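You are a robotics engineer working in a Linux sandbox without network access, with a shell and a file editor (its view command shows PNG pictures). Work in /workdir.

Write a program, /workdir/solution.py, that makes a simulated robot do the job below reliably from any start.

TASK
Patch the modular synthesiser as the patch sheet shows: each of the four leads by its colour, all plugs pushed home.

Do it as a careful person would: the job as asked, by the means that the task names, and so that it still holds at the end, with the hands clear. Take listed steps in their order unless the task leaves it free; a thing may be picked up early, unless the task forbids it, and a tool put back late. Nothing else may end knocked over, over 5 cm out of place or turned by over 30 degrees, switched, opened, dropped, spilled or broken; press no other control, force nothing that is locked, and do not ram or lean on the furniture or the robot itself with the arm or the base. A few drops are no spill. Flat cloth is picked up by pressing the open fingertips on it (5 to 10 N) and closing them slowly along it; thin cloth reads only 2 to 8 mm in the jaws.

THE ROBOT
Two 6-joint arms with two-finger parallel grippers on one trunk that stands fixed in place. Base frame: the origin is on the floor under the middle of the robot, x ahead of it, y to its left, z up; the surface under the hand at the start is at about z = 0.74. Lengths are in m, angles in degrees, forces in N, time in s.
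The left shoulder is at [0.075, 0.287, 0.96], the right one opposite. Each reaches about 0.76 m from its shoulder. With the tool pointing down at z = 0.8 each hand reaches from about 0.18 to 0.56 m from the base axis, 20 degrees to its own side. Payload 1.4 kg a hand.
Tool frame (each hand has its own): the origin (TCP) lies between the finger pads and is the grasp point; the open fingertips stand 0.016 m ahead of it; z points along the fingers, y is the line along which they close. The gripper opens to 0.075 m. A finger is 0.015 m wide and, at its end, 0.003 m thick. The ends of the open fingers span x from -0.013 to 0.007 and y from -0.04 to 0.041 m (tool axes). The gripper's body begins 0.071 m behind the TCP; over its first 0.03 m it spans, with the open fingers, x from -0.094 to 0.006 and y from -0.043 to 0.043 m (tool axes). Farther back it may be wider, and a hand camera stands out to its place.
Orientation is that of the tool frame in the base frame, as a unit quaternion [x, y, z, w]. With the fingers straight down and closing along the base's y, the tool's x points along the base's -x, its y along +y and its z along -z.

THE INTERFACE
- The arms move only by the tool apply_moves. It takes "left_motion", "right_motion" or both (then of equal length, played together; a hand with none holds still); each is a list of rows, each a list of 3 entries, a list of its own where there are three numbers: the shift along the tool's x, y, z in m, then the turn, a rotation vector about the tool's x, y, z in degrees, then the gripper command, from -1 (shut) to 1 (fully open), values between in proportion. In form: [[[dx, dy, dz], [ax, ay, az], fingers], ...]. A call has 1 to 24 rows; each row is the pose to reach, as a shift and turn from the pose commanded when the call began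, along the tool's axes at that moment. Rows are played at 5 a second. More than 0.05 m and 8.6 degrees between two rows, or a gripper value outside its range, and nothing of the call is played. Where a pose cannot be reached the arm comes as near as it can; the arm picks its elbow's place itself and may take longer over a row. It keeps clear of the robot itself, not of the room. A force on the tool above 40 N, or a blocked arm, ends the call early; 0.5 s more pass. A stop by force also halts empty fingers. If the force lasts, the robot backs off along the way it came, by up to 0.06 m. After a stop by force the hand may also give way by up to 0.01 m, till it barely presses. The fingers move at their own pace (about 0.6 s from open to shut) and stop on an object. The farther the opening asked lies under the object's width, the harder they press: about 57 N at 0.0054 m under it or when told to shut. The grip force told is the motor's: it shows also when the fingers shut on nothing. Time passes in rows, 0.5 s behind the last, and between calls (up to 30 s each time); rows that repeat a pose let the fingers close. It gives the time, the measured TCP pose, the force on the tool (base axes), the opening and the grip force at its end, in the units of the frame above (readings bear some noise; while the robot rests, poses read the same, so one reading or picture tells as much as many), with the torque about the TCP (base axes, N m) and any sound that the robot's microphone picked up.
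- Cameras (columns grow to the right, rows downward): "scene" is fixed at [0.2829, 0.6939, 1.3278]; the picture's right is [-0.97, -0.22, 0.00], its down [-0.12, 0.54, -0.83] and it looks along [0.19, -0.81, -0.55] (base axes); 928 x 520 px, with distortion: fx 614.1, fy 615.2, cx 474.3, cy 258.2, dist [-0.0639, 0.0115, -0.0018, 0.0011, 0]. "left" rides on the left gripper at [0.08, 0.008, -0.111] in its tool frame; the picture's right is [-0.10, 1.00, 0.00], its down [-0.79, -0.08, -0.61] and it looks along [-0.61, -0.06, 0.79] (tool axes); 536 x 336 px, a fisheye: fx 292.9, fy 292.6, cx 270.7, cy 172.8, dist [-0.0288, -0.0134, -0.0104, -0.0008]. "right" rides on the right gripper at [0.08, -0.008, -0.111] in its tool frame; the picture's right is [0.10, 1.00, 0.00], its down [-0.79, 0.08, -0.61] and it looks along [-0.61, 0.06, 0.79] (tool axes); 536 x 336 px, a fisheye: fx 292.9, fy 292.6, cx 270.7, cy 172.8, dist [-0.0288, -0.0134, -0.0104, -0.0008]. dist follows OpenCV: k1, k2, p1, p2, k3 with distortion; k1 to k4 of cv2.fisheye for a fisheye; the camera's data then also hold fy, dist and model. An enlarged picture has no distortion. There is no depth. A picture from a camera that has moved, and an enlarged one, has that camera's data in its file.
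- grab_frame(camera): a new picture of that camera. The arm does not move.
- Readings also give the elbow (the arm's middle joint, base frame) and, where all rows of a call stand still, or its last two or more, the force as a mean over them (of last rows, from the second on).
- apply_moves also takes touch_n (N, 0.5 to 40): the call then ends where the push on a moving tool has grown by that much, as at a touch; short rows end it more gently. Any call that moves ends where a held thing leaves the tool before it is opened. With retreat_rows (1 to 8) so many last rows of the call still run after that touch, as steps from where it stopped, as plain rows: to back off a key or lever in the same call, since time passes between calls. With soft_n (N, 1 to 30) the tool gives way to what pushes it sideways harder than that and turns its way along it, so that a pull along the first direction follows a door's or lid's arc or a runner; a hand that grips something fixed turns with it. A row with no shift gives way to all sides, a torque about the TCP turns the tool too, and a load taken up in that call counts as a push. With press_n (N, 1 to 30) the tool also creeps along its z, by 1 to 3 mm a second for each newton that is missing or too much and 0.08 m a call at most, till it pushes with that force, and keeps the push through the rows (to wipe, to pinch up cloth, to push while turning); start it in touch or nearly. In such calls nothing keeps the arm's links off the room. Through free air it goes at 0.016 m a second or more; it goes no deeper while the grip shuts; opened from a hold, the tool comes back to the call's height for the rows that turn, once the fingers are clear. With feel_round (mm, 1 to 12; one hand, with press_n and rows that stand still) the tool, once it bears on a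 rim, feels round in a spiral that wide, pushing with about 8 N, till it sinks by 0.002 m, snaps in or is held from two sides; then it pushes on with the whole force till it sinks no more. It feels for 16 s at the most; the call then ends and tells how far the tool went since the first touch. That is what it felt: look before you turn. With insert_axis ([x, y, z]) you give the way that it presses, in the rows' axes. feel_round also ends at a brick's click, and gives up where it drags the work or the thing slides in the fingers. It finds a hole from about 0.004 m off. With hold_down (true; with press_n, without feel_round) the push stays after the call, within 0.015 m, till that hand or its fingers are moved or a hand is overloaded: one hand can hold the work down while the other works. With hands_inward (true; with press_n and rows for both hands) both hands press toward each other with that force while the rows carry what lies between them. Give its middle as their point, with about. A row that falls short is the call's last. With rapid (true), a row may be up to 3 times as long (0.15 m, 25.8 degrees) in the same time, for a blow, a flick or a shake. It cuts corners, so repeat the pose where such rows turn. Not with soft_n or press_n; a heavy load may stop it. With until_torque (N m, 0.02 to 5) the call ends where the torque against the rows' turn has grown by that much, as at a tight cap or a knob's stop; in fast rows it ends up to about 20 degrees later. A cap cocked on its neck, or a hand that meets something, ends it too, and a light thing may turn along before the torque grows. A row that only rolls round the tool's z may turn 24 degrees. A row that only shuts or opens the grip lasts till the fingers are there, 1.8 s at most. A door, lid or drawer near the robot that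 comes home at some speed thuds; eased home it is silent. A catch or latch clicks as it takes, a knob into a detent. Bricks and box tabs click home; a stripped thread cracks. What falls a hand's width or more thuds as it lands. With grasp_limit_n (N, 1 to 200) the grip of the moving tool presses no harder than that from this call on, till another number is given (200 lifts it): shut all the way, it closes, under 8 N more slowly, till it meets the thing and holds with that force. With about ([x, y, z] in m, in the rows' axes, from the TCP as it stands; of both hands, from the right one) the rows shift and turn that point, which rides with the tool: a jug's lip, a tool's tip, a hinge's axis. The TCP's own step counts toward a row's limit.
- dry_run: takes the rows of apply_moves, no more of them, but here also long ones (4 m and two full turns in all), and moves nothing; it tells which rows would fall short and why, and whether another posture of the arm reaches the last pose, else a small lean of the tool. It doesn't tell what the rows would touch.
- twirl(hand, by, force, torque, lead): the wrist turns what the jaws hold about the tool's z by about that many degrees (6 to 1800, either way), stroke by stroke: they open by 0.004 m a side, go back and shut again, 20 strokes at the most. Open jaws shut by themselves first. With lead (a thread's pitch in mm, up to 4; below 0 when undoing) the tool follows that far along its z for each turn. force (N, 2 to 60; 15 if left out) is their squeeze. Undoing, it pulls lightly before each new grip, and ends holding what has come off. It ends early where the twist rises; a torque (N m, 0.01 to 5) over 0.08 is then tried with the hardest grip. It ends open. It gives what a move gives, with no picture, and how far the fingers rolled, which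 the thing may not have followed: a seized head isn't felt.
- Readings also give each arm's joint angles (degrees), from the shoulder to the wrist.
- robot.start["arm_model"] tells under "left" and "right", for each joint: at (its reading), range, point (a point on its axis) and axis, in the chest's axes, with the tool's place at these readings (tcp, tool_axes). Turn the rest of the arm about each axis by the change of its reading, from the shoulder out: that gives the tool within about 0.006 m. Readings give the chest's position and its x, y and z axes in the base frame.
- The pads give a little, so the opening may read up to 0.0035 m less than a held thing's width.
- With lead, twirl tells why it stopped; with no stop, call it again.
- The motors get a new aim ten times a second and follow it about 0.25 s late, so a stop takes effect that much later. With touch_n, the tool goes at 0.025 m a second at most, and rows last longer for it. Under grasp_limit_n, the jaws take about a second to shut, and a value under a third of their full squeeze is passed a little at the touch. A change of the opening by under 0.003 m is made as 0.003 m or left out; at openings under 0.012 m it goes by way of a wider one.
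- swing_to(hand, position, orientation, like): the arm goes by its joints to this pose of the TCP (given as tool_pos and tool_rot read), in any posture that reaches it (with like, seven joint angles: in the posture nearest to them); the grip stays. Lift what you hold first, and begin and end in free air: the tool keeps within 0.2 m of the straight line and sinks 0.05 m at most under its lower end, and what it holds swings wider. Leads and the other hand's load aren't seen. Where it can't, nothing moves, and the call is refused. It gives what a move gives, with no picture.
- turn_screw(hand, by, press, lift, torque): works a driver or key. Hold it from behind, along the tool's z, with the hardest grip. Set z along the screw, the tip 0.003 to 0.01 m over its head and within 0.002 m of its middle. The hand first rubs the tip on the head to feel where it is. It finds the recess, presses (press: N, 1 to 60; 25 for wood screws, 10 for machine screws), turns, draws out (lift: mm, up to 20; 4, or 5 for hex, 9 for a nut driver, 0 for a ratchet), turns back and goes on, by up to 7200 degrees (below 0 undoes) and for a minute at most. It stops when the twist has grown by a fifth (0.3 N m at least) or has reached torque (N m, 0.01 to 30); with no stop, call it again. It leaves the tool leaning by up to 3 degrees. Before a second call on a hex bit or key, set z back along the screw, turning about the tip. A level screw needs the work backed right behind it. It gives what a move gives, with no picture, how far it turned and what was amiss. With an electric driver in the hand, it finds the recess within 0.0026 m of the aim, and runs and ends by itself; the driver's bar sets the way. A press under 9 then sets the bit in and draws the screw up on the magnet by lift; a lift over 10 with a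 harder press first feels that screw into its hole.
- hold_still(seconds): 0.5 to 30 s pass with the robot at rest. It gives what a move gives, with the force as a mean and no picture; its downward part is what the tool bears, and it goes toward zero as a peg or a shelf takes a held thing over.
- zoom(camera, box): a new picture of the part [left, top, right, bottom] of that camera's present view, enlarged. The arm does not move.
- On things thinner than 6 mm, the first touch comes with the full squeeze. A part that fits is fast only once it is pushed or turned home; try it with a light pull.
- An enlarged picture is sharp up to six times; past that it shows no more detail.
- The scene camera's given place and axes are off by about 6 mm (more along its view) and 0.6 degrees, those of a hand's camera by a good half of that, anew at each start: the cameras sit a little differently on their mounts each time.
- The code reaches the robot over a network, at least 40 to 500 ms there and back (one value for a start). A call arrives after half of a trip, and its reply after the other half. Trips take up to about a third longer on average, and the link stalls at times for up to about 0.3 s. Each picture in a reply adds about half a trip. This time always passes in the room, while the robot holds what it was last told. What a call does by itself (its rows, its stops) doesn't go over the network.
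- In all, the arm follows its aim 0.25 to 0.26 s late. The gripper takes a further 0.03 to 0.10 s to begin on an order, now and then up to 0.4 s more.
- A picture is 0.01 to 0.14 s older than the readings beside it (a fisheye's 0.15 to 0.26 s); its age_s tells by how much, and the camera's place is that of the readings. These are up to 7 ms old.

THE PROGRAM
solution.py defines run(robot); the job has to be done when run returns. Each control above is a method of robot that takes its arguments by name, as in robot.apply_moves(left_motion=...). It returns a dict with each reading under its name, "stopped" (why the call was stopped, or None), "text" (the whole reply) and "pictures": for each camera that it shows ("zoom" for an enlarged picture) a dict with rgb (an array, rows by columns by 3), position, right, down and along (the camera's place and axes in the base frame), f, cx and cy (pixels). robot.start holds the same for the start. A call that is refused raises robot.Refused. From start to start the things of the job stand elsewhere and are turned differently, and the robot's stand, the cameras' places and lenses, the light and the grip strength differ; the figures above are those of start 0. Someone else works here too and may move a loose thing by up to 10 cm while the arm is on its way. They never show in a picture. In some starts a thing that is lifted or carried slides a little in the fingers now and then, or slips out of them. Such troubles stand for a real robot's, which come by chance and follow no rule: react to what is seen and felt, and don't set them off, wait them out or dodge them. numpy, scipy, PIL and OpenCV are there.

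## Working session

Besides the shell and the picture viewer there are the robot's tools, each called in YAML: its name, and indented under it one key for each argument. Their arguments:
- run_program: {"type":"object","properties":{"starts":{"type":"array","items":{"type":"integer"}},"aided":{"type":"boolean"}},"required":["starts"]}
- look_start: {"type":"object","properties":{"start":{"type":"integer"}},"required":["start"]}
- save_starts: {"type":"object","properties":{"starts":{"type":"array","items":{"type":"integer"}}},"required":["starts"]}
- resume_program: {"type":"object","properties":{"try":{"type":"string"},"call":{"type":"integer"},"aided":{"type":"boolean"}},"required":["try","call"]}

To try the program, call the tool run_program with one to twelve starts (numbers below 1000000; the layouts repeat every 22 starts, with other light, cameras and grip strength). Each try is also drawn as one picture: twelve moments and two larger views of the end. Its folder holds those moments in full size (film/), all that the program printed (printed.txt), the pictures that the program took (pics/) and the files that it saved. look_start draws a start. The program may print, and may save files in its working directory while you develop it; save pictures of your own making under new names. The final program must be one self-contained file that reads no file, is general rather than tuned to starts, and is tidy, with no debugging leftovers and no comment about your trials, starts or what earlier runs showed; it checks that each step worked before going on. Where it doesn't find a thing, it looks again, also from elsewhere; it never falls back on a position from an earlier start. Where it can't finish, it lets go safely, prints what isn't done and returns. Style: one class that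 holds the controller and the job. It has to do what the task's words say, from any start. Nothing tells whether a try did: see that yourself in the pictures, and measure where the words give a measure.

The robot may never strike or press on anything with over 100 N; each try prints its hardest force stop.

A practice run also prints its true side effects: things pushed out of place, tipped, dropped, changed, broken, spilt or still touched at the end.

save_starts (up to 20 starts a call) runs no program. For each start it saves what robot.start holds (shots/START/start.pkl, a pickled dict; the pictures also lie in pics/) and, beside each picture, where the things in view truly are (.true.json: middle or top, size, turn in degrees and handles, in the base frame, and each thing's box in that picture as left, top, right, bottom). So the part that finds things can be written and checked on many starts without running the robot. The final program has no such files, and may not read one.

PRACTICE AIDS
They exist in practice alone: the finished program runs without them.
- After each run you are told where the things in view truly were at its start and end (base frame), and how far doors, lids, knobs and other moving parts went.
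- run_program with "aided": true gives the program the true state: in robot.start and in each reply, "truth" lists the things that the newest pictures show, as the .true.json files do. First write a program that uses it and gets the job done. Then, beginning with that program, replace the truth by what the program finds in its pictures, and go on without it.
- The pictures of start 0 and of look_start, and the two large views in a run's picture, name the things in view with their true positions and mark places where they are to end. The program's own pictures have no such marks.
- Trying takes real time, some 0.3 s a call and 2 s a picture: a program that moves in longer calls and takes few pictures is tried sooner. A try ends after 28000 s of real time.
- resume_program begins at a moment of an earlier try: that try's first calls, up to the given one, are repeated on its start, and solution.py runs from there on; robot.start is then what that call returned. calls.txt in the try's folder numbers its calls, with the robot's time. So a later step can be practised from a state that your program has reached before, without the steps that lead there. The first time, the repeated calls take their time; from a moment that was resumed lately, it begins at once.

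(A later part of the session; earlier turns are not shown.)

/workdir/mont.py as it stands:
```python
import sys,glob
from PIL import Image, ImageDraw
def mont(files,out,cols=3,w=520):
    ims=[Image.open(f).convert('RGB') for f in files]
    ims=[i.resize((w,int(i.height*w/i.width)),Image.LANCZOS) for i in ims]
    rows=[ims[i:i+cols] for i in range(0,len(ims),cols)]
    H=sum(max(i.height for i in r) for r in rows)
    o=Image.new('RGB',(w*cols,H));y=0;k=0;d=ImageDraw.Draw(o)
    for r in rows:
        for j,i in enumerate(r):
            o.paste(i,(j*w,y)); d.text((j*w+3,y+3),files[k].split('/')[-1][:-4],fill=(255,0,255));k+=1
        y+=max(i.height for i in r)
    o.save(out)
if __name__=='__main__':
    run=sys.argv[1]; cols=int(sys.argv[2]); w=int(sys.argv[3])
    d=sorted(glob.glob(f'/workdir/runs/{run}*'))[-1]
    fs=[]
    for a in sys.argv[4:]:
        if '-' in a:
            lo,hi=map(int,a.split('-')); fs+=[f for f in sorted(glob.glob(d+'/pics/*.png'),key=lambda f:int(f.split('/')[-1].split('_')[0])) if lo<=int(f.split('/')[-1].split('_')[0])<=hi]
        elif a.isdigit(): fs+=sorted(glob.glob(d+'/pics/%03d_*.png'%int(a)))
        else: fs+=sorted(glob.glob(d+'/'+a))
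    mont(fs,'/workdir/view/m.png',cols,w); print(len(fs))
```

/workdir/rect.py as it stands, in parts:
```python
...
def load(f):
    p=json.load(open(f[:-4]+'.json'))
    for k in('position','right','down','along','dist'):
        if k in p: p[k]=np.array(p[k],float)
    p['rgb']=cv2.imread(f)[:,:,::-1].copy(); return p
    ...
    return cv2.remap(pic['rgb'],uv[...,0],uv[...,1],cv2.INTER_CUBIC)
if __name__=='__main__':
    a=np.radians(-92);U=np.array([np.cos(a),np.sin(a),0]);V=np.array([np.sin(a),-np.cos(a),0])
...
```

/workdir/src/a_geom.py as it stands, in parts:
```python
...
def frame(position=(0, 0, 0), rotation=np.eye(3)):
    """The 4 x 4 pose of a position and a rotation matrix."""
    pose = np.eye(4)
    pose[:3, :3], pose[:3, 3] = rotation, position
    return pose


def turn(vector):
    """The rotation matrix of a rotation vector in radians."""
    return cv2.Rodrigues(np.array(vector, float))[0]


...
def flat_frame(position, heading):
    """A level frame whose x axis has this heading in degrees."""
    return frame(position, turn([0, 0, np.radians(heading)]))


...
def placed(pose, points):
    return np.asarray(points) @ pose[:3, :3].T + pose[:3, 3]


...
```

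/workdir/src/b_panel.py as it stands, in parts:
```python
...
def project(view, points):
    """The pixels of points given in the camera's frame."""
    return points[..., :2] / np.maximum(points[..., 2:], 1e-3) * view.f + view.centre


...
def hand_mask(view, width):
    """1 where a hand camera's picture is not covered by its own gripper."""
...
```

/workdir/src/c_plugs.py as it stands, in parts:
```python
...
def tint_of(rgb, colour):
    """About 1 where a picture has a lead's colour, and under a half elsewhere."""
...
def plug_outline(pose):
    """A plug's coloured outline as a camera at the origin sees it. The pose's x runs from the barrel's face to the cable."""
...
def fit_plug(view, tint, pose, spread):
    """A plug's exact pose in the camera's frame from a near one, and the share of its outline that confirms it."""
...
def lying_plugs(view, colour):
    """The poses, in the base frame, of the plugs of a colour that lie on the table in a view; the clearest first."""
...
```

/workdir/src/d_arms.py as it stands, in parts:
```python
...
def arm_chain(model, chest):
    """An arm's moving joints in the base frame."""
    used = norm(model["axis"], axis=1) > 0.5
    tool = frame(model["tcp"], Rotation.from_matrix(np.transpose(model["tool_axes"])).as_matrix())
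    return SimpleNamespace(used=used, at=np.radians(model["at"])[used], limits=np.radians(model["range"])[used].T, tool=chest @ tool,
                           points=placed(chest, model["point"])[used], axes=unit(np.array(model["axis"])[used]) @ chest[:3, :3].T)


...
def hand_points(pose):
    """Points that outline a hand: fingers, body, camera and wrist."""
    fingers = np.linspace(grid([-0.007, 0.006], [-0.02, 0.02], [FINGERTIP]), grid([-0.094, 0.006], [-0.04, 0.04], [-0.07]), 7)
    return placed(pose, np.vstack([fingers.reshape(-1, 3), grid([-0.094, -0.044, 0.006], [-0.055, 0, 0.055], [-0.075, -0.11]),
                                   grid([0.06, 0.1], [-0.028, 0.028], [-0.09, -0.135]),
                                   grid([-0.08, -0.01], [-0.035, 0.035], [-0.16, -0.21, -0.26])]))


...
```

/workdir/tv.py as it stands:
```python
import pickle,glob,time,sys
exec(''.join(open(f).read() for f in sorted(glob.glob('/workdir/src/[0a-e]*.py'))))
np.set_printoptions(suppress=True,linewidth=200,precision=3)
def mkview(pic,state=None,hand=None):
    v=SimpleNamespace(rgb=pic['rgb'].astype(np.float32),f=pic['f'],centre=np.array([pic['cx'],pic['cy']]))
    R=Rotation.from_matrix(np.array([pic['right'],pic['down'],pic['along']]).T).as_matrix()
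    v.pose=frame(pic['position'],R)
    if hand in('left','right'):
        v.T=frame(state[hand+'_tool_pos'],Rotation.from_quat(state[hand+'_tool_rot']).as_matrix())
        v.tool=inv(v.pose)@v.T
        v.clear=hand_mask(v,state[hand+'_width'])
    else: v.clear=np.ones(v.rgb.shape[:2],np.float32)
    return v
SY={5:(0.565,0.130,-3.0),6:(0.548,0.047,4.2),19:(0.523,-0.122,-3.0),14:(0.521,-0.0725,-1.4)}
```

View /workdir/runs/008_start5/film.png

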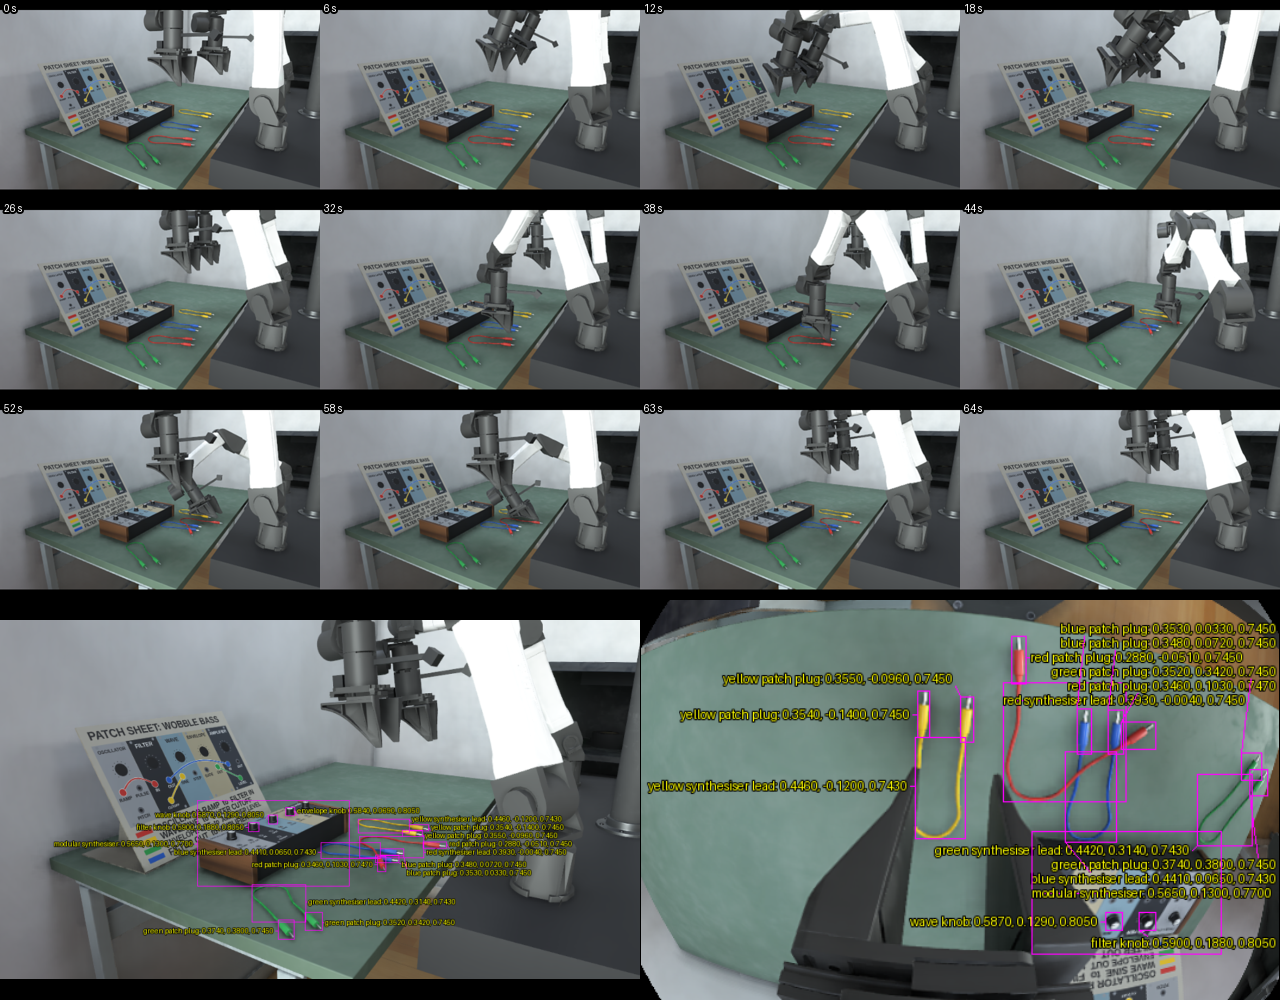

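```bash
cd /workdir && ls runs/008_start5 runs/008_start5/film runs/008_start5/pics; cat runs/008_start5/calls.txt | tail -12 | cut -c1-250; python - <<'E'
import pickle
s=pickle.load(open('shots/5/start.pkl','rb'))
import numpy as np
np.set_printoptions(suppress=True,precision=4)
for k,v in s['arm_model']['right'].items(): print(k,np.array(v))
E
```

```text
runs/008_start5:
calls.txt
film
film.png
pics
printed.txt
solution.py
trace.txt
views.pkl

runs/008_start5/film:
00_0s.png
01_6s.png
02_12s.png
03_18s.png
04_26s.png
05_32s.png
06_38s.png
07_44s.png
08_52s.png
09_58s.png
10_63s.png
11_64s.png

runs/008_start5/pics:
000_left.json
000_left.png
000_right.json
000_right.png
000_scene.json
000_scene.png
002_zoom.json
002_zoom.png
003_zoom.json
003_zoom.png
006_zoom.json
006_zoom.png
008_zoom.json
008_zoom.png
009_zoom.json
009_zoom.png
012_zoom.json
012_zoom.png
013_zoom.json
013_zoom.png
015_zoom.json
015_zoom.png
016_zoom.json
016_zoom.png
019_zoom.json
019_zoom.png
020_zoom.json
020_zoom.png
022_zoom.json
022_zoom.png
025_zoom.json
025_zoom.png
026_zoom.json
026_zoom.png
030_zoom.json
030_zoom.png
032_zoom.json
032_zoom.png
036_zoom.json
036_zoom.png
044_zoom.json
044_zoom.png
046_zoom.json
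046_zoom.png
32 44.1 s apply_moves
33 45.6 s apply_moves
34 48.7 s apply_moves
35 51.8 s apply_moves
36 52.3 s zoom
37 54.4 s apply_moves
38 54.7 s zoom
39 56.7 s apply_moves
40 58.1 s apply_moves
41 59.6 s apply_moves
42 61.1 s apply_moves
43 63.5 s apply_moves
at [46.61 22.22  0.   77.84 79.99 90.22 46.55]
range [[-148.  173.]
 [ -88.  118.]
 [   0.    0.]
 [   2.  175.]
 [ -88.   88.]
 [   2.  178.]
 [-118.  118.]]
point [[ 0.06   -0.3    -0.0409]
 [ 0.0737 -0.2854  0.    ]
 [ 0.0737 -0.2854  0.    ]
 [ 0.1423 -0.2129  0.2444]
 [ 0.3152 -0.03    0.2607]
 [ 0.3423 -0.0014  0.1867]
 [ 0.3153 -0.0302  0.1514]]
axis [[ 0.      0.      1.    ]
 [-0.7267  0.687   0.    ]
 [ 0.      0.      0.    ]
 [-0.7267  0.687   0.    ]
 [-0.7267  0.687   0.    ]
 [-0.687  -0.7267  0.0009]
 [ 0.0022 -0.0033 -1.    ]]
slides [False False False False False False False]
tcp [ 0.2716 -0.0307  0.0203]
tool_axes [[-1.     -0.0011 -0.0022]
 [-0.0011  1.     -0.0033]
 [ 0.0022 -0.0033 -1.    ]]
```

```bash
cd /workdir && python mont.py 008_start5 2 800 'film/09*' 'film/07*' 'pics/044*.png' 'pics/046*.png'
```

```text
4
```

View /workdir/view/m.png

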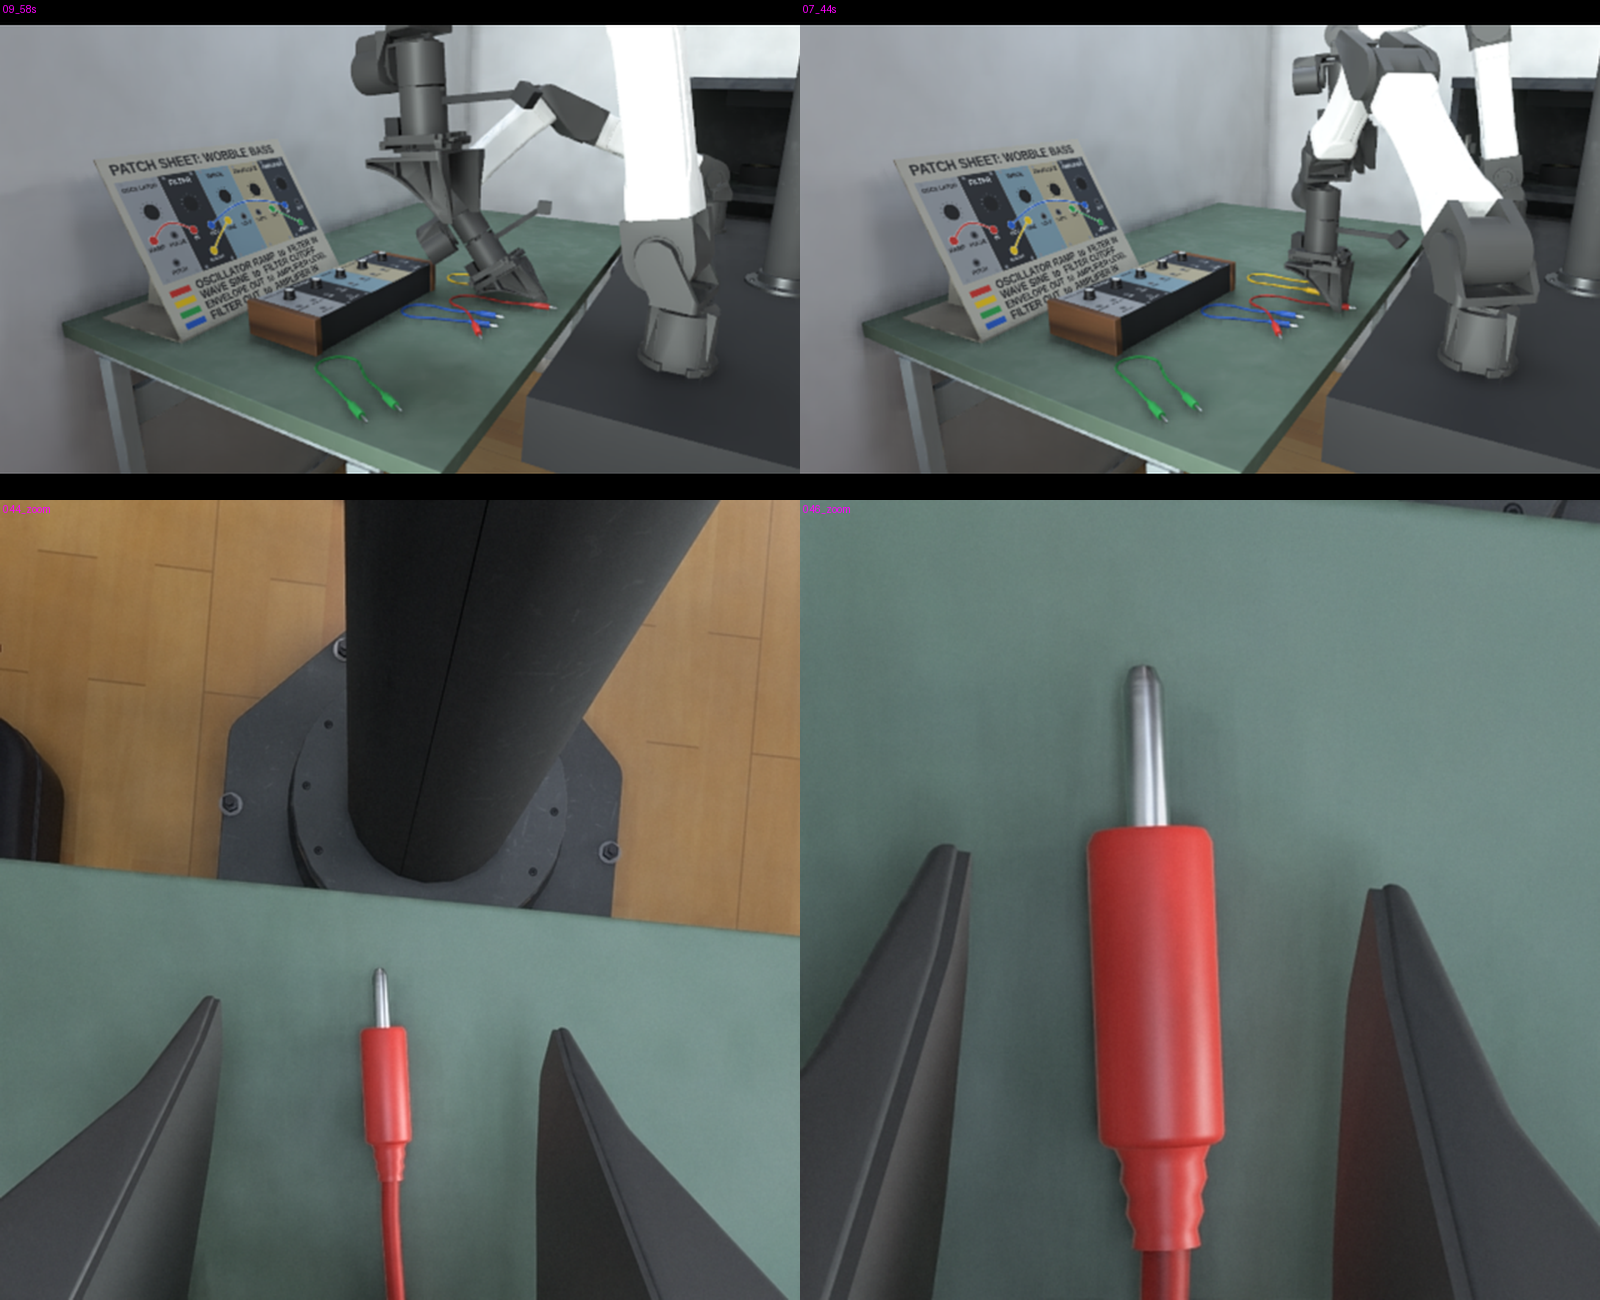

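```bash
cd /workdir && cat > solution.py <<'E'
import numpy as np
def run(robot):
    print(robot.start["text"])
    robot.zoom(camera="scene", box=[440,170,680,370])
    robot.zoom(camera="scene", box=[460,220,580,330])
    robot.grab_frame(camera="left")
    robot.grab_frame(camera="right")
E
```

```text
(no output)
```

resume_program:
  try: "008_start5"
  call: 39

```text
start 5: the program ran to its end; ended at 59 s after 4 calls; force stops 0; side effects: ms case is still touched; picture: runs/009_start5/film.png
truly, at the start (base frame, m): red synthesiser lead middle [0.408, 0.205, 0.743]; red patch plug middle [0.314, 0.199, 0.745], turned -73.0 degrees; red patch plug middle [0.327, 0.157, 0.745], turned -73.0 degrees; yellow synthesiser lead middle [0.446, -0.12, 0.743]; yellow patch plug middle [0.355, -0.096, 0.745], turned -91.0 degrees; yellow patch plug middle [0.354, -0.14, 0.745], turned -91.0 degrees; green synthesiser lead middle [0.442, 0.314, 0.743]; green patch plug middle [0.374, 0.38, 0.745], turned -120.0 degrees; green patch plug middle [0.352, 0.342, 0.745], turned -120.0 degrees; blue synthesiser lead middle [0.441, 0.066, 0.743]; blue patch plug middle [0.348, 0.076, 0.745], turned -83.0 degrees; blue patch plug middle [0.353, 0.033, 0.745], turned -83.0 degrees; oscillator knob middle [0.593, 0.248, 0.805], turned to -0.0 degrees (shut -135.0, open 135.0); filter knob middle [0.59, 0.188, 0.805], turned to -0.0 degrees (shut -135.0, open 135.0); wave knob middle [0.587, 0.129, 0.805], turned to -0.0 degrees (shut -135.0, open 135.0); modular synthesiser middle [0.565, 0.13, 0.77], turned -93.0 degrees
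truly, at the end (base frame, m): red synthesiser lead middle [0.393, -0.004, 0.745]; red patch plug middle [0.346, 0.103, 0.747], turned -143.0 degrees; red patch plug middle [0.288, -0.05, 0.745], turned -82.0 degrees; yellow synthesiser lead middle [0.446, -0.12, 0.743]; yellow patch plug middle [0.354, -0.14, 0.745], turned -91.0 degrees; green synthesiser lead middle [0.442, 0.314, 0.743]; green patch plug middle [0.374, 0.38, 0.745], turned -120.0 degrees; green patch plug middle [0.352, 0.342, 0.745], turned -120.0 degrees; blue synthesiser lead middle [0.441, 0.065, 0.743]; blue patch plug middle [0.348, 0.072, 0.745], turned -83.0 degrees; blue patch plug middle [0.353, 0.033, 0.745], turned -83.0 degrees; amplifier knob middle [0.582, 0.009, 0.805], turned to 0.0 degrees (shut -135.0, open 135.0); envelope knob middle [0.584, 0.069, 0.805], turned to 0.0 degrees (shut -135.0, open 135.0); oscillator knob middle [0.593, 0.248, 0.805], turned to 0.0 degrees (shut -135.0, open 135.0); filter knob middle [0.59, 0.188, 0.805], turned to 0.0 degrees (shut -135.0, open 135.0); modular synthesiser middle [0.565, 0.13, 0.77], turned -93.0 degrees
truly, parts that move: oscillator knob turns from -135 (shut) to 135 (open) degrees: -0 at the start, -0 to -0 on the way, 0 at the end; filter knob turns from -135 (shut) to 135 (open) degrees: -0 at the start, -0 to -0 on the way, 0 at the end; wave knob turns from -135 (shut) to 135 (open) degrees: -0 at the start, -0 to -0 on the way, -0 at the end; envelope knob turns from -135 (shut) to 135 (open) degrees: -0 at the start, -0 to -0 on the way, 0 at the end; amplifier knob turns from -135 (shut) to 135 (open) degrees: -0 at the start, -0 to -0 on the way, 0 at the end
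time: 56.7
left_tool_pos: [0.317, 0.2348, 0.9685]
left_tool_rot: [-0.022, 0.999, -0.008, -0.035]
left_force: [-0.5, 0.7, -0.4]
left_ft_torque: [0.01, 0.01, 0.02]
left_width: 0.0749
left_finger_force: 0.1
left_joint angles: [11.0, 11.1, 0.0, 95.8, 76.8, 88.3, 13.4]
left_elbow: [0.1301, 0.2859, 1.2191]
right_tool_pos: [0.2937, -0.0483, 0.7668]
right_tool_rot: [-0.002, 0.946, 0.008, -0.323]
right_force: [0.0, -2.2, 2.3]
right_ft_torque: [-0.06, 0.09, -0.01]
right_width: 0.0301
right_finger_force: 0.1
right_joint angles: [34.0, 68.5, 0.0, 64.3, 79.4, 69.3, 27.7]
right_elbow: [0.2799, -0.151, 1.057]
right joints allow a turn about the tool's z of: [90.0, -150.0]
the right forearm leant on something, up to 8 N
chest position: [-0.0002, 0.0001, 0.9602]
chest axes: [[1.0, 0.0, 0.0002], [0.0, 1.0, 0.0001], [-0.0002, -0.0001, 1.0]]
```

```bash
cd /workdir && ls runs/009_start5/pics; python mont.py 009_start5 2 800 'pics/*zoom.png' 'pics/*left.png' 'pics/*right.png'
```

```text
049_zoom.json
049_zoom.png
051_zoom.json
051_zoom.png
052_left.json
052_left.png
053_right.json
053_right.png
4
```

View /workdir/view/m.png

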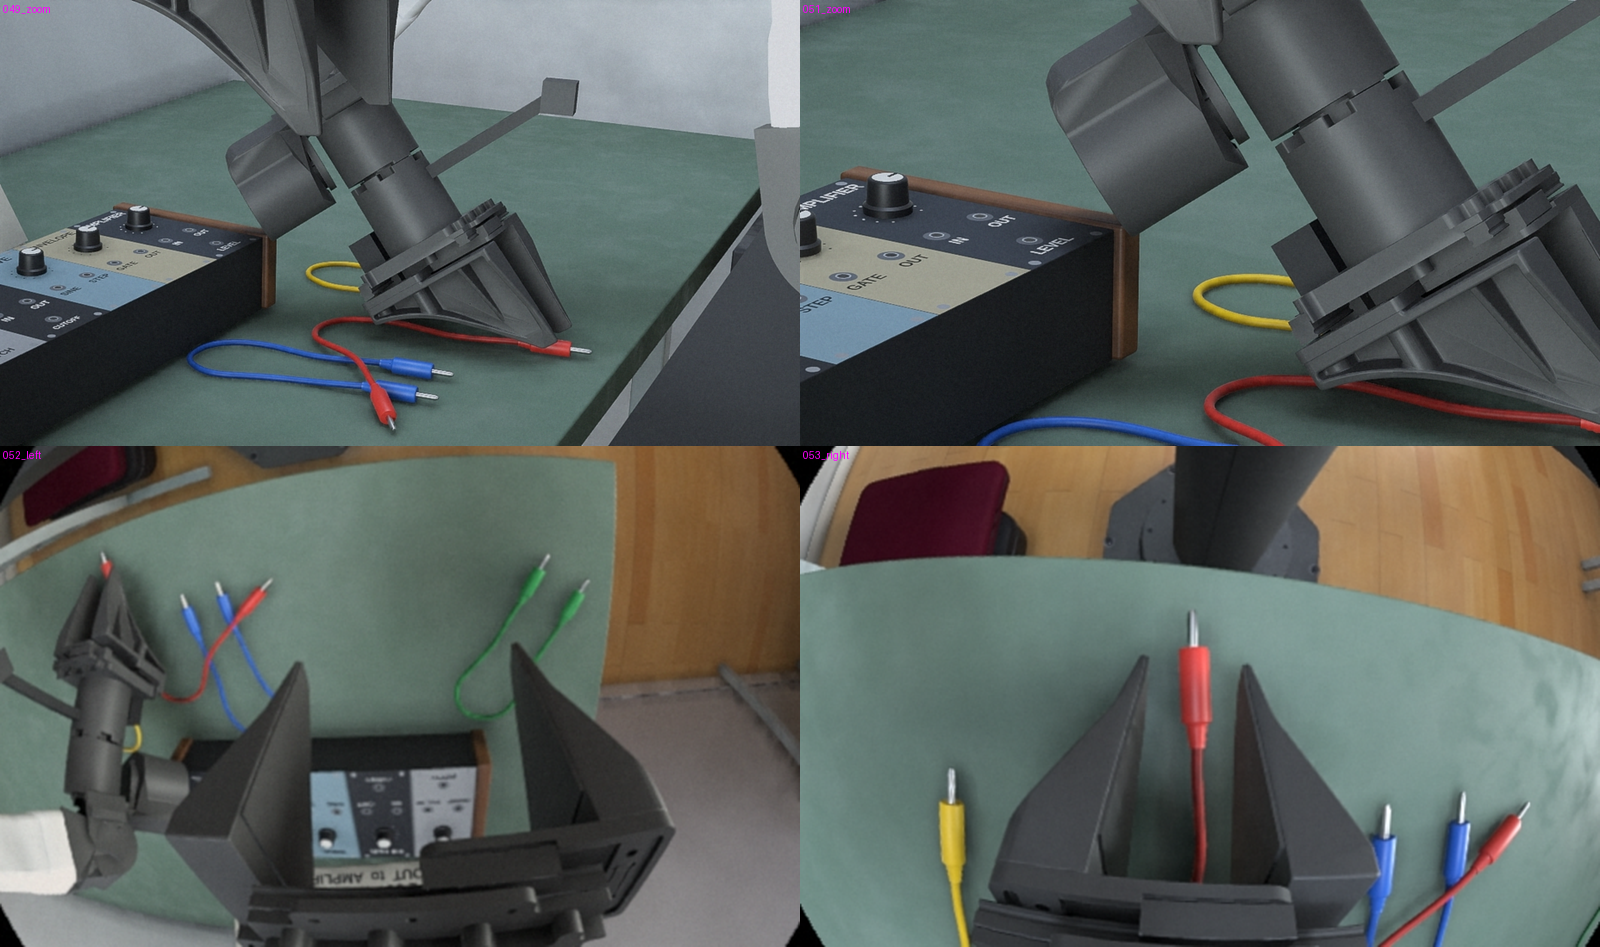

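```bash
cd /workdir && cat > t15.py <<'E'
exec(open('tv.py').read())
import json
from PIL import Image
s=pickle.load(open('shots/5/start.pkl','rb'))
chest = frame(s["chest position"], Rotation.from_matrix(np.transpose(s["chest axes"])).as_matrix())
arm=arm_chain(s['arm_model']['right'],chest)
q=np.radians([34.0, 68.5, 64.3, 79.4, 69.3, 27.7])+np.radians([0.6,-0.4,0.9,0.2,0.6,-0.3])
def joints(arm,angles):
    pose, points, axes = np.eye(4), [], []
    for point, axis, angle in zip(arm.points, arm.axes, angles - arm.at):
        points.append(placed(pose, point)); axes.append(pose[:3, :3] @ axis)
        rotation = turn(axis * angle); pose = pose @ frame(point - rotation @ point, rotation)
    return pose@arm.tool,np.array(points),np.array(axes)
T,P,A=joints(arm,q)
print(T,P,A)
out=[]
for n in ('049','051'):
    j=json.load(open(f'runs/009_start5/pics/{n}_zoom.json')); im=cv2.imread(f'runs/009_start5/pics/{n}_zoom.png')
    j['rgb']=im; v=mkview(j)
    if n=='049':
        tip=project(v,placed(inv(v.pose),placed(T,[0,-0.015,0.016]))); print(tip,im.shape)
    sh=np.array([0.004,0,0.0]) if len(sys.argv)<2 else np.array(eval(sys.argv[1]))
    def dr(p,c):
        for x in project(v,placed(inv(v.pose),np.atleast_2d(p)+sh)): cv2.circle(im,tuple(np.rint(x).astype(int)),1,c,-1)
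    a=np.linspace(0,6.28,60)[:,None]
    u=A[3];w=np.cross(A[4],u)
    for d in (0,0.045): dr(P[4]-d*A[4]+0.031*(np.cos(a)*u+np.sin(a)*w),(0,255,255))
    dr(P[4],(0,0,255));dr(P[3],(0,0,255))
    for z in(-0.09,-0.135): dr(placed(T,np.c_[-0.044+0.03*np.cos(a),0.03*np.sin(a),z+0*a]),(255,0,255))
    dr(hand_points(T),(0,255,0)); dr(placed(T,[[0,0.015,0.016],[0,-0.015,0.016],[0.08,-0.008,-0.111]]),(0,0,255))
    out.append(im)
cv2.imwrite('view/m.png',np.vstack([cv2.resize(o,None,fx=1200/o.shape[1],fy=1200/o.shape[1]) for o in out]))
E
python t15.py
```

```text
[[-0.788 -0.019 -0.615  0.289]
 [-0.019  1.    -0.007 -0.05 ]
 [ 0.615  0.006 -0.788  0.768]
 [ 0.     0.     0.     1.   ]] [[ 0.06  -0.3    0.919]
 [ 0.076 -0.289  0.96 ]
 [ 0.278 -0.15   1.059]
 [ 0.459 -0.025  0.934]
 [ 0.453 -0.029  0.851]
 [ 0.404 -0.048  0.844]] [[ 0.     0.     1.   ]
 [-0.567  0.823  0.   ]
 [-0.567  0.823  0.   ]
 [-0.567  0.823  0.   ]
 [-0.691 -0.476  0.543]
 [-0.615 -0.007 -0.788]]
[674.582 378.978] (518, 928, 3)
```

View /workdir/view/m.png

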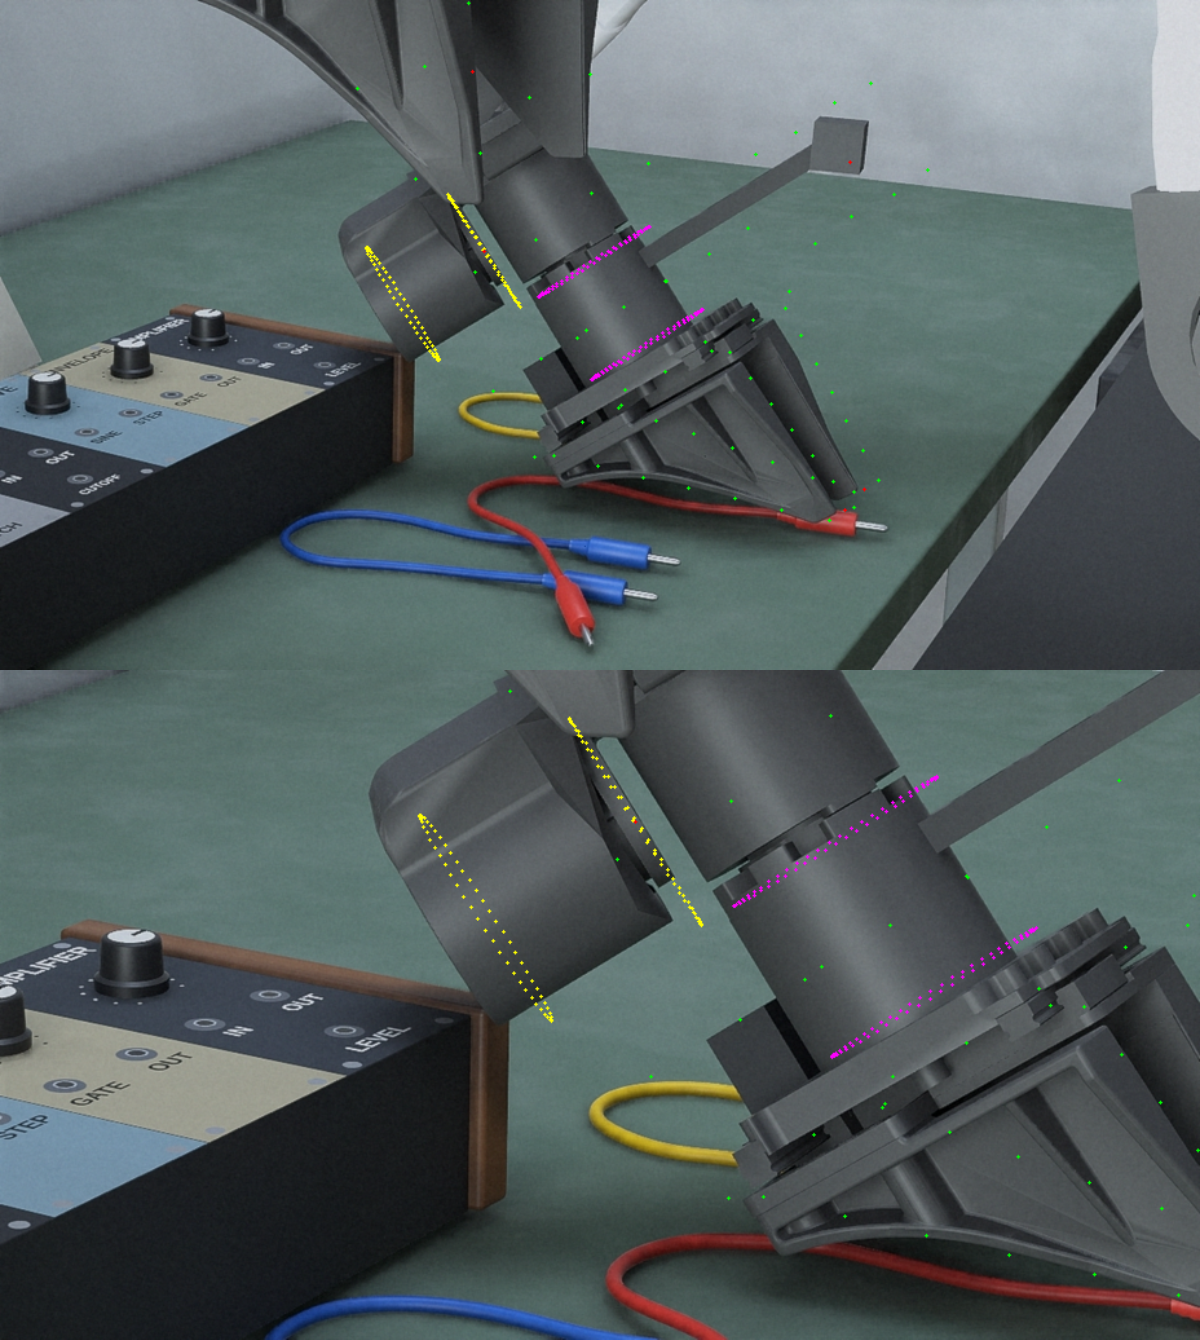

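```bash
cd /workdir && cat > rv.py <<'E'
# load the views of a run, in order, with their images
exec(open('/workdir/tv.py').read())
import json
def run_dir(run): return sorted(glob.glob(f'/workdir/runs/{run}*'))[-1]
def views(run):
    d=run_dir(run); V=pickle.load(open(d+'/views.pkl','rb'))
    fs=sorted(glob.glob(d+'/pics/*_zoom.png'),key=lambda f:int(f.split('/')[-1].split('_')[0]))
    assert len(fs)==len(V),(len(fs),len(V))
    out={}
    for m,f in zip(V,fs):
        m['file']=f; out[m['n']]=SimpleNamespace(**m)
    return out
def load(v):
    v.rgb=cv2.imread(v.file)[...,::-1].astype(np.float32); v.clear=hand_mask(v,v.width); return v
def show(ims,cols=3,w=520):
    ims=[cv2.resize(np.ascontiguousarray(np.clip(i,0,255).astype(np.uint8)),(w,w*i.shape[0]//i.shape[1]),interpolation=cv2.INTER_AREA) for i in ims]
    while len(ims)%cols: ims.append(ims[0]*0)
    cv2.imwrite('/workdir/view/m.png',np.vstack([np.hstack(ims[i:i+cols]) for i in range(0,len(ims),cols)])[...,::-1])
def label(im,t):
    im=np.ascontiguousarray(np.clip(im,0,255).astype(np.uint8)); cv2.putText(im,str(t),(4,22),0,0.7,(255,0,255),2); return im
def dots(im,px,c=(0,255,255),r=1):
    for x in np.atleast_2d(px): cv2.circle(im,tuple(np.rint(np.clip(x,-9999,9999)).astype(int)),r,c,-1)
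if __name__=='__main__' and sys.argv[0].endswith('rv.py'):
    V=views(sys.argv[1]); ns=[]
    for a in sys.argv[4:]:
        lo,hi=map(int,a.split('-')) if '-' in a else (int(a),int(a)); ns+=[n for n in V if lo<=n<=hi]
    show([label(load(V[n]).rgb,f'{n} {V[n].hand}') for n in ns],int(sys.argv[2]),int(sys.argv[3])); print(ns)
E
python rv.py 008_start3 3 500 19-27
```

```text
[19, 21, 22, 25, 27]
```

View /workdir/view/m.png

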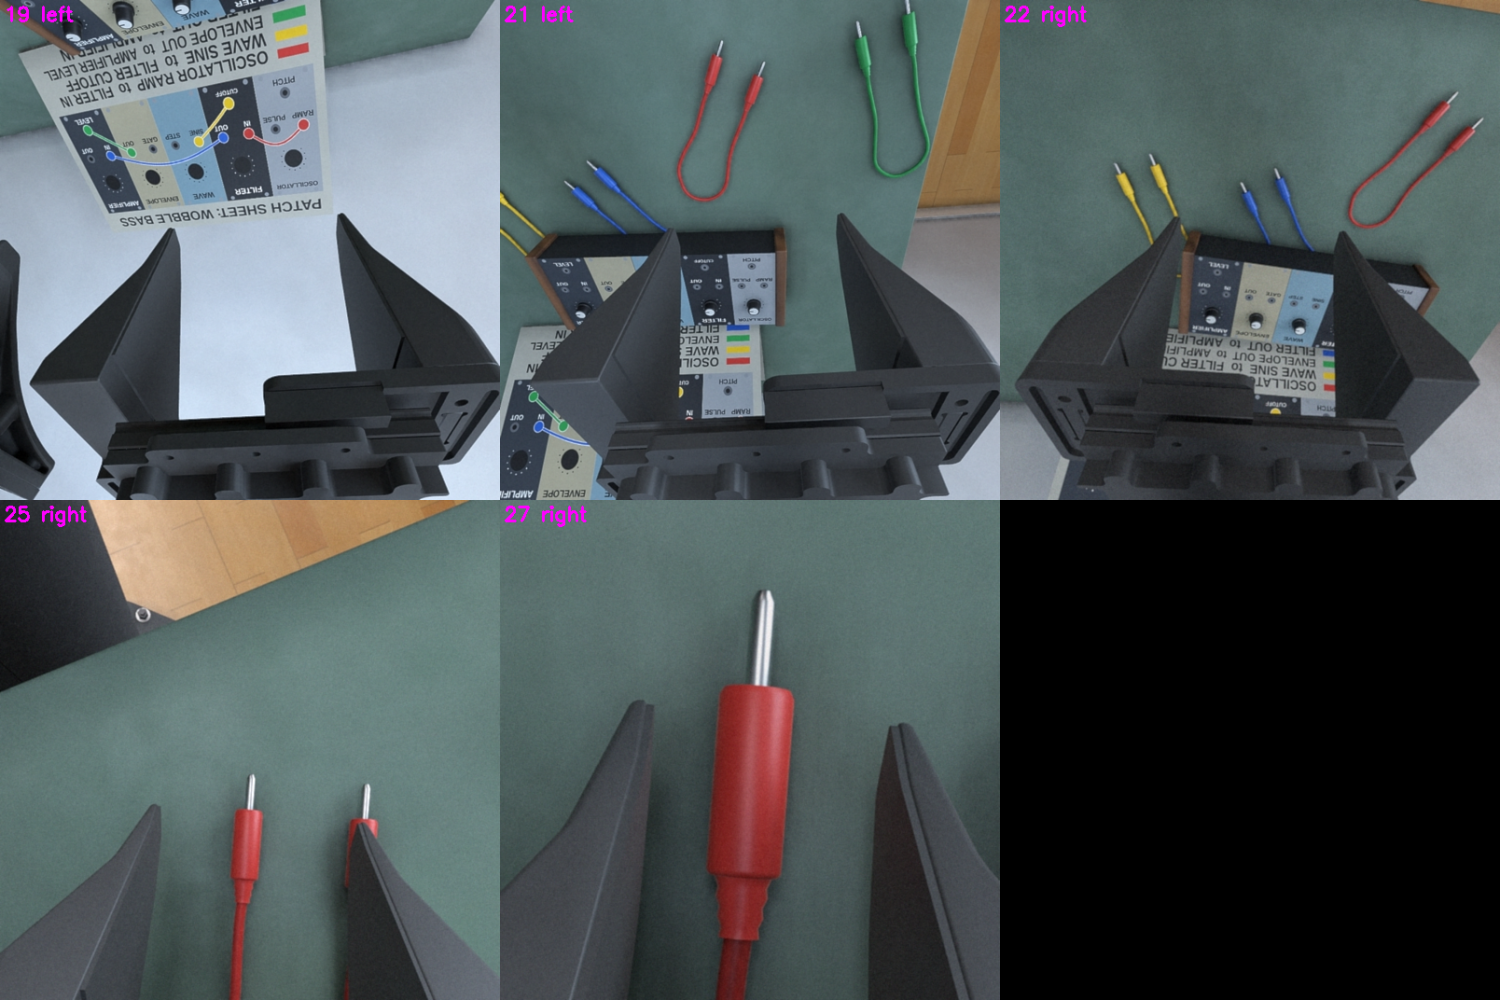

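```bash
cd /workdir && cat > t16.py <<'E'
exec(open('rv.py').read().split("if __name__")[0])
V=views('008_start3'); v=load(V[27])
t=time.time();print(lying_plugs(v,'red'),time.time()-t)
tint=tint_of(v.rgb,'red')
g=inv(v.pose)@flat_frame([0.2761,0.0815,0.7451],-29)
p,s=fit_plug(v,tint,g,[0.01, 0.01, 0.001, 1e-4, 0.02, 0.3]);print(v.pose@p,s)
im=label(v.rgb,'');dots(im,project(v,plug_outline(g)[0]));dots(im,project(v,plug_outline(p)[0]),(0,255,0))
show([im,np.dstack([tint*128]*3),np.dstack([v.clear*255]*3)])
E
python t16.py
```

```text
[] 0.08468508720397949
[[ 0.87   0.493 -0.     0.275]
 [-0.493  0.87   0.     0.083]
 [ 0.     0.     1.     0.745]
 [ 0.     0.     0.     1.   ]] 0.5517241379310345
```

View /workdir/view/m.png

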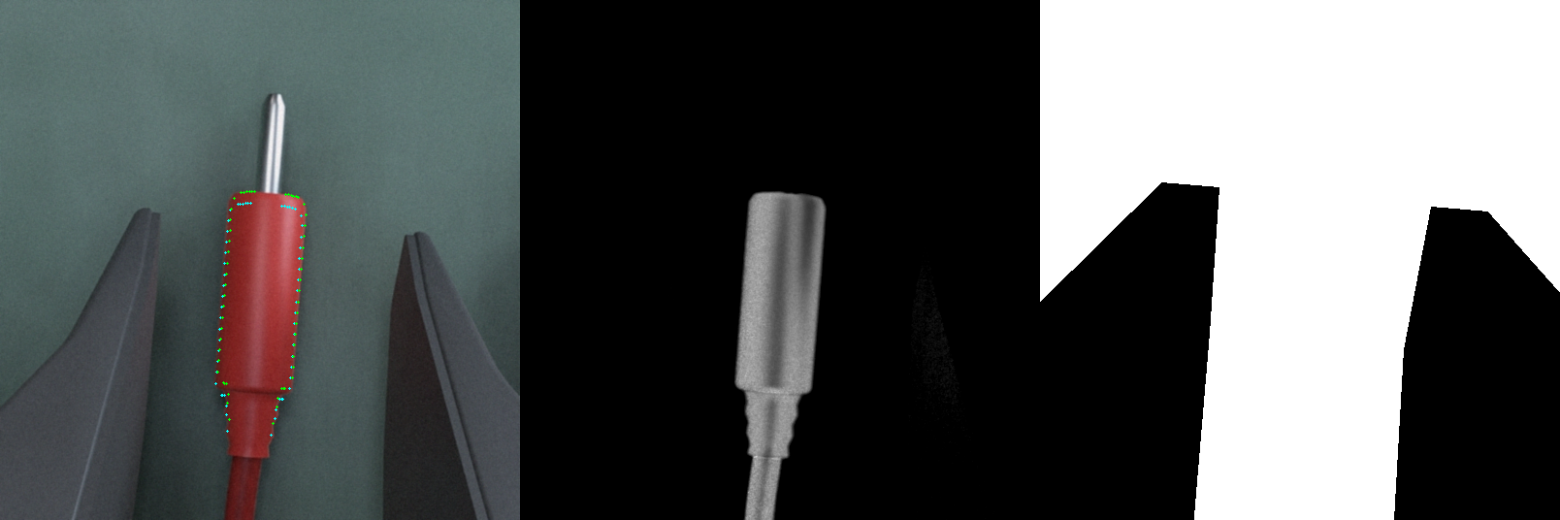

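```bash
cd /workdir && cat >> t16.py <<'E'
field=tint*v.rgb.sum(2)
for r in (230,300,370): print(field[r,215:325].round().astype(int))
im=label(cv2.resize(v.rgb[170:490,170:370],None,fx=3,fy=3),'');dots(im,(project(v,plug_outline(p)[0])-[170,170]+0.33)*3,(0,255,0),2)
show([im],1,600); print(v.f,p[2,3])
E
python t16.py
```

```text
[] 0.08964776992797852
[[ 0.87   0.493 -0.     0.275]
 [-0.493  0.87   0.     0.083]
 [ 0.     0.     1.     0.745]
 [ 0.     0.     0.     1.   ]] 0.5517241379310345
[-65 -59 -56 -59 -55 -52 -55 -52 -52 -52 -46 -44 -43 -48 -48 -45 -29  11  55 103 143 175 189 200 211 228 227 230 239 244 244 241 255 255 255 255 258 257 255 255 255 263 265 256 261 262 264 258 249
 249 251 248 247 240 234 231 231 230 231 236 248 255 266 272 283 281 281 283 288 291 285 288 276 270 258 249 244 234 227 218 211 202 211 217 212 221 228 246 259 274 290 292 303 304 298 287 279 247
 180  82   3 -38 -47 -50 -60 -69 -61 -62 -61 -60]
[-56 -55 -41 -39 -38 -35 -41 -44 -44 -40 -36 -23   9  53 104 142 159 178 181 191 200 208 222 225 222 225 230 230 239 245 244 239 244 247 246 243 241 241 240 240 247 239 233 238 231 234 225 222 218
 209 212 214 208 211 220 220 227 236 244 250 250 262 269 272 279 276 283 288 285 282 285 279 272 275 270 258 254 257 257 266 265 269 266 275 286 293 302 311 305 300 289 263 225 149  56  -1 -29 -46
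 -45 -48 -50 -46 -53 -53 -53 -59 -56 -65 -59 -58]
[-37 -35 -45 -41 -36 -28  -9  24  67 114 145 167 178 189 197 206 214 214 219 230 233 230 228 239 244 253 250 241 236 235 241 241 235 224 229 229 223 217 209 211 205 205 205 202 195 197 194 199 197
 194 190 199 211 212 213 224 231 231 243 251 257 263 257 263 266 266 269 272 263 261 263 263 263 263 257 260 252 244 246 248 251 249 252 246 240 228 197 148  79  16 -23 -35 -43 -55 -63 -58 -51 -55
 -55 -58 -59 -58 -61 -58 -62 -55 -62 -68 -66 -60]
1248.4 0.1668827206562658
```

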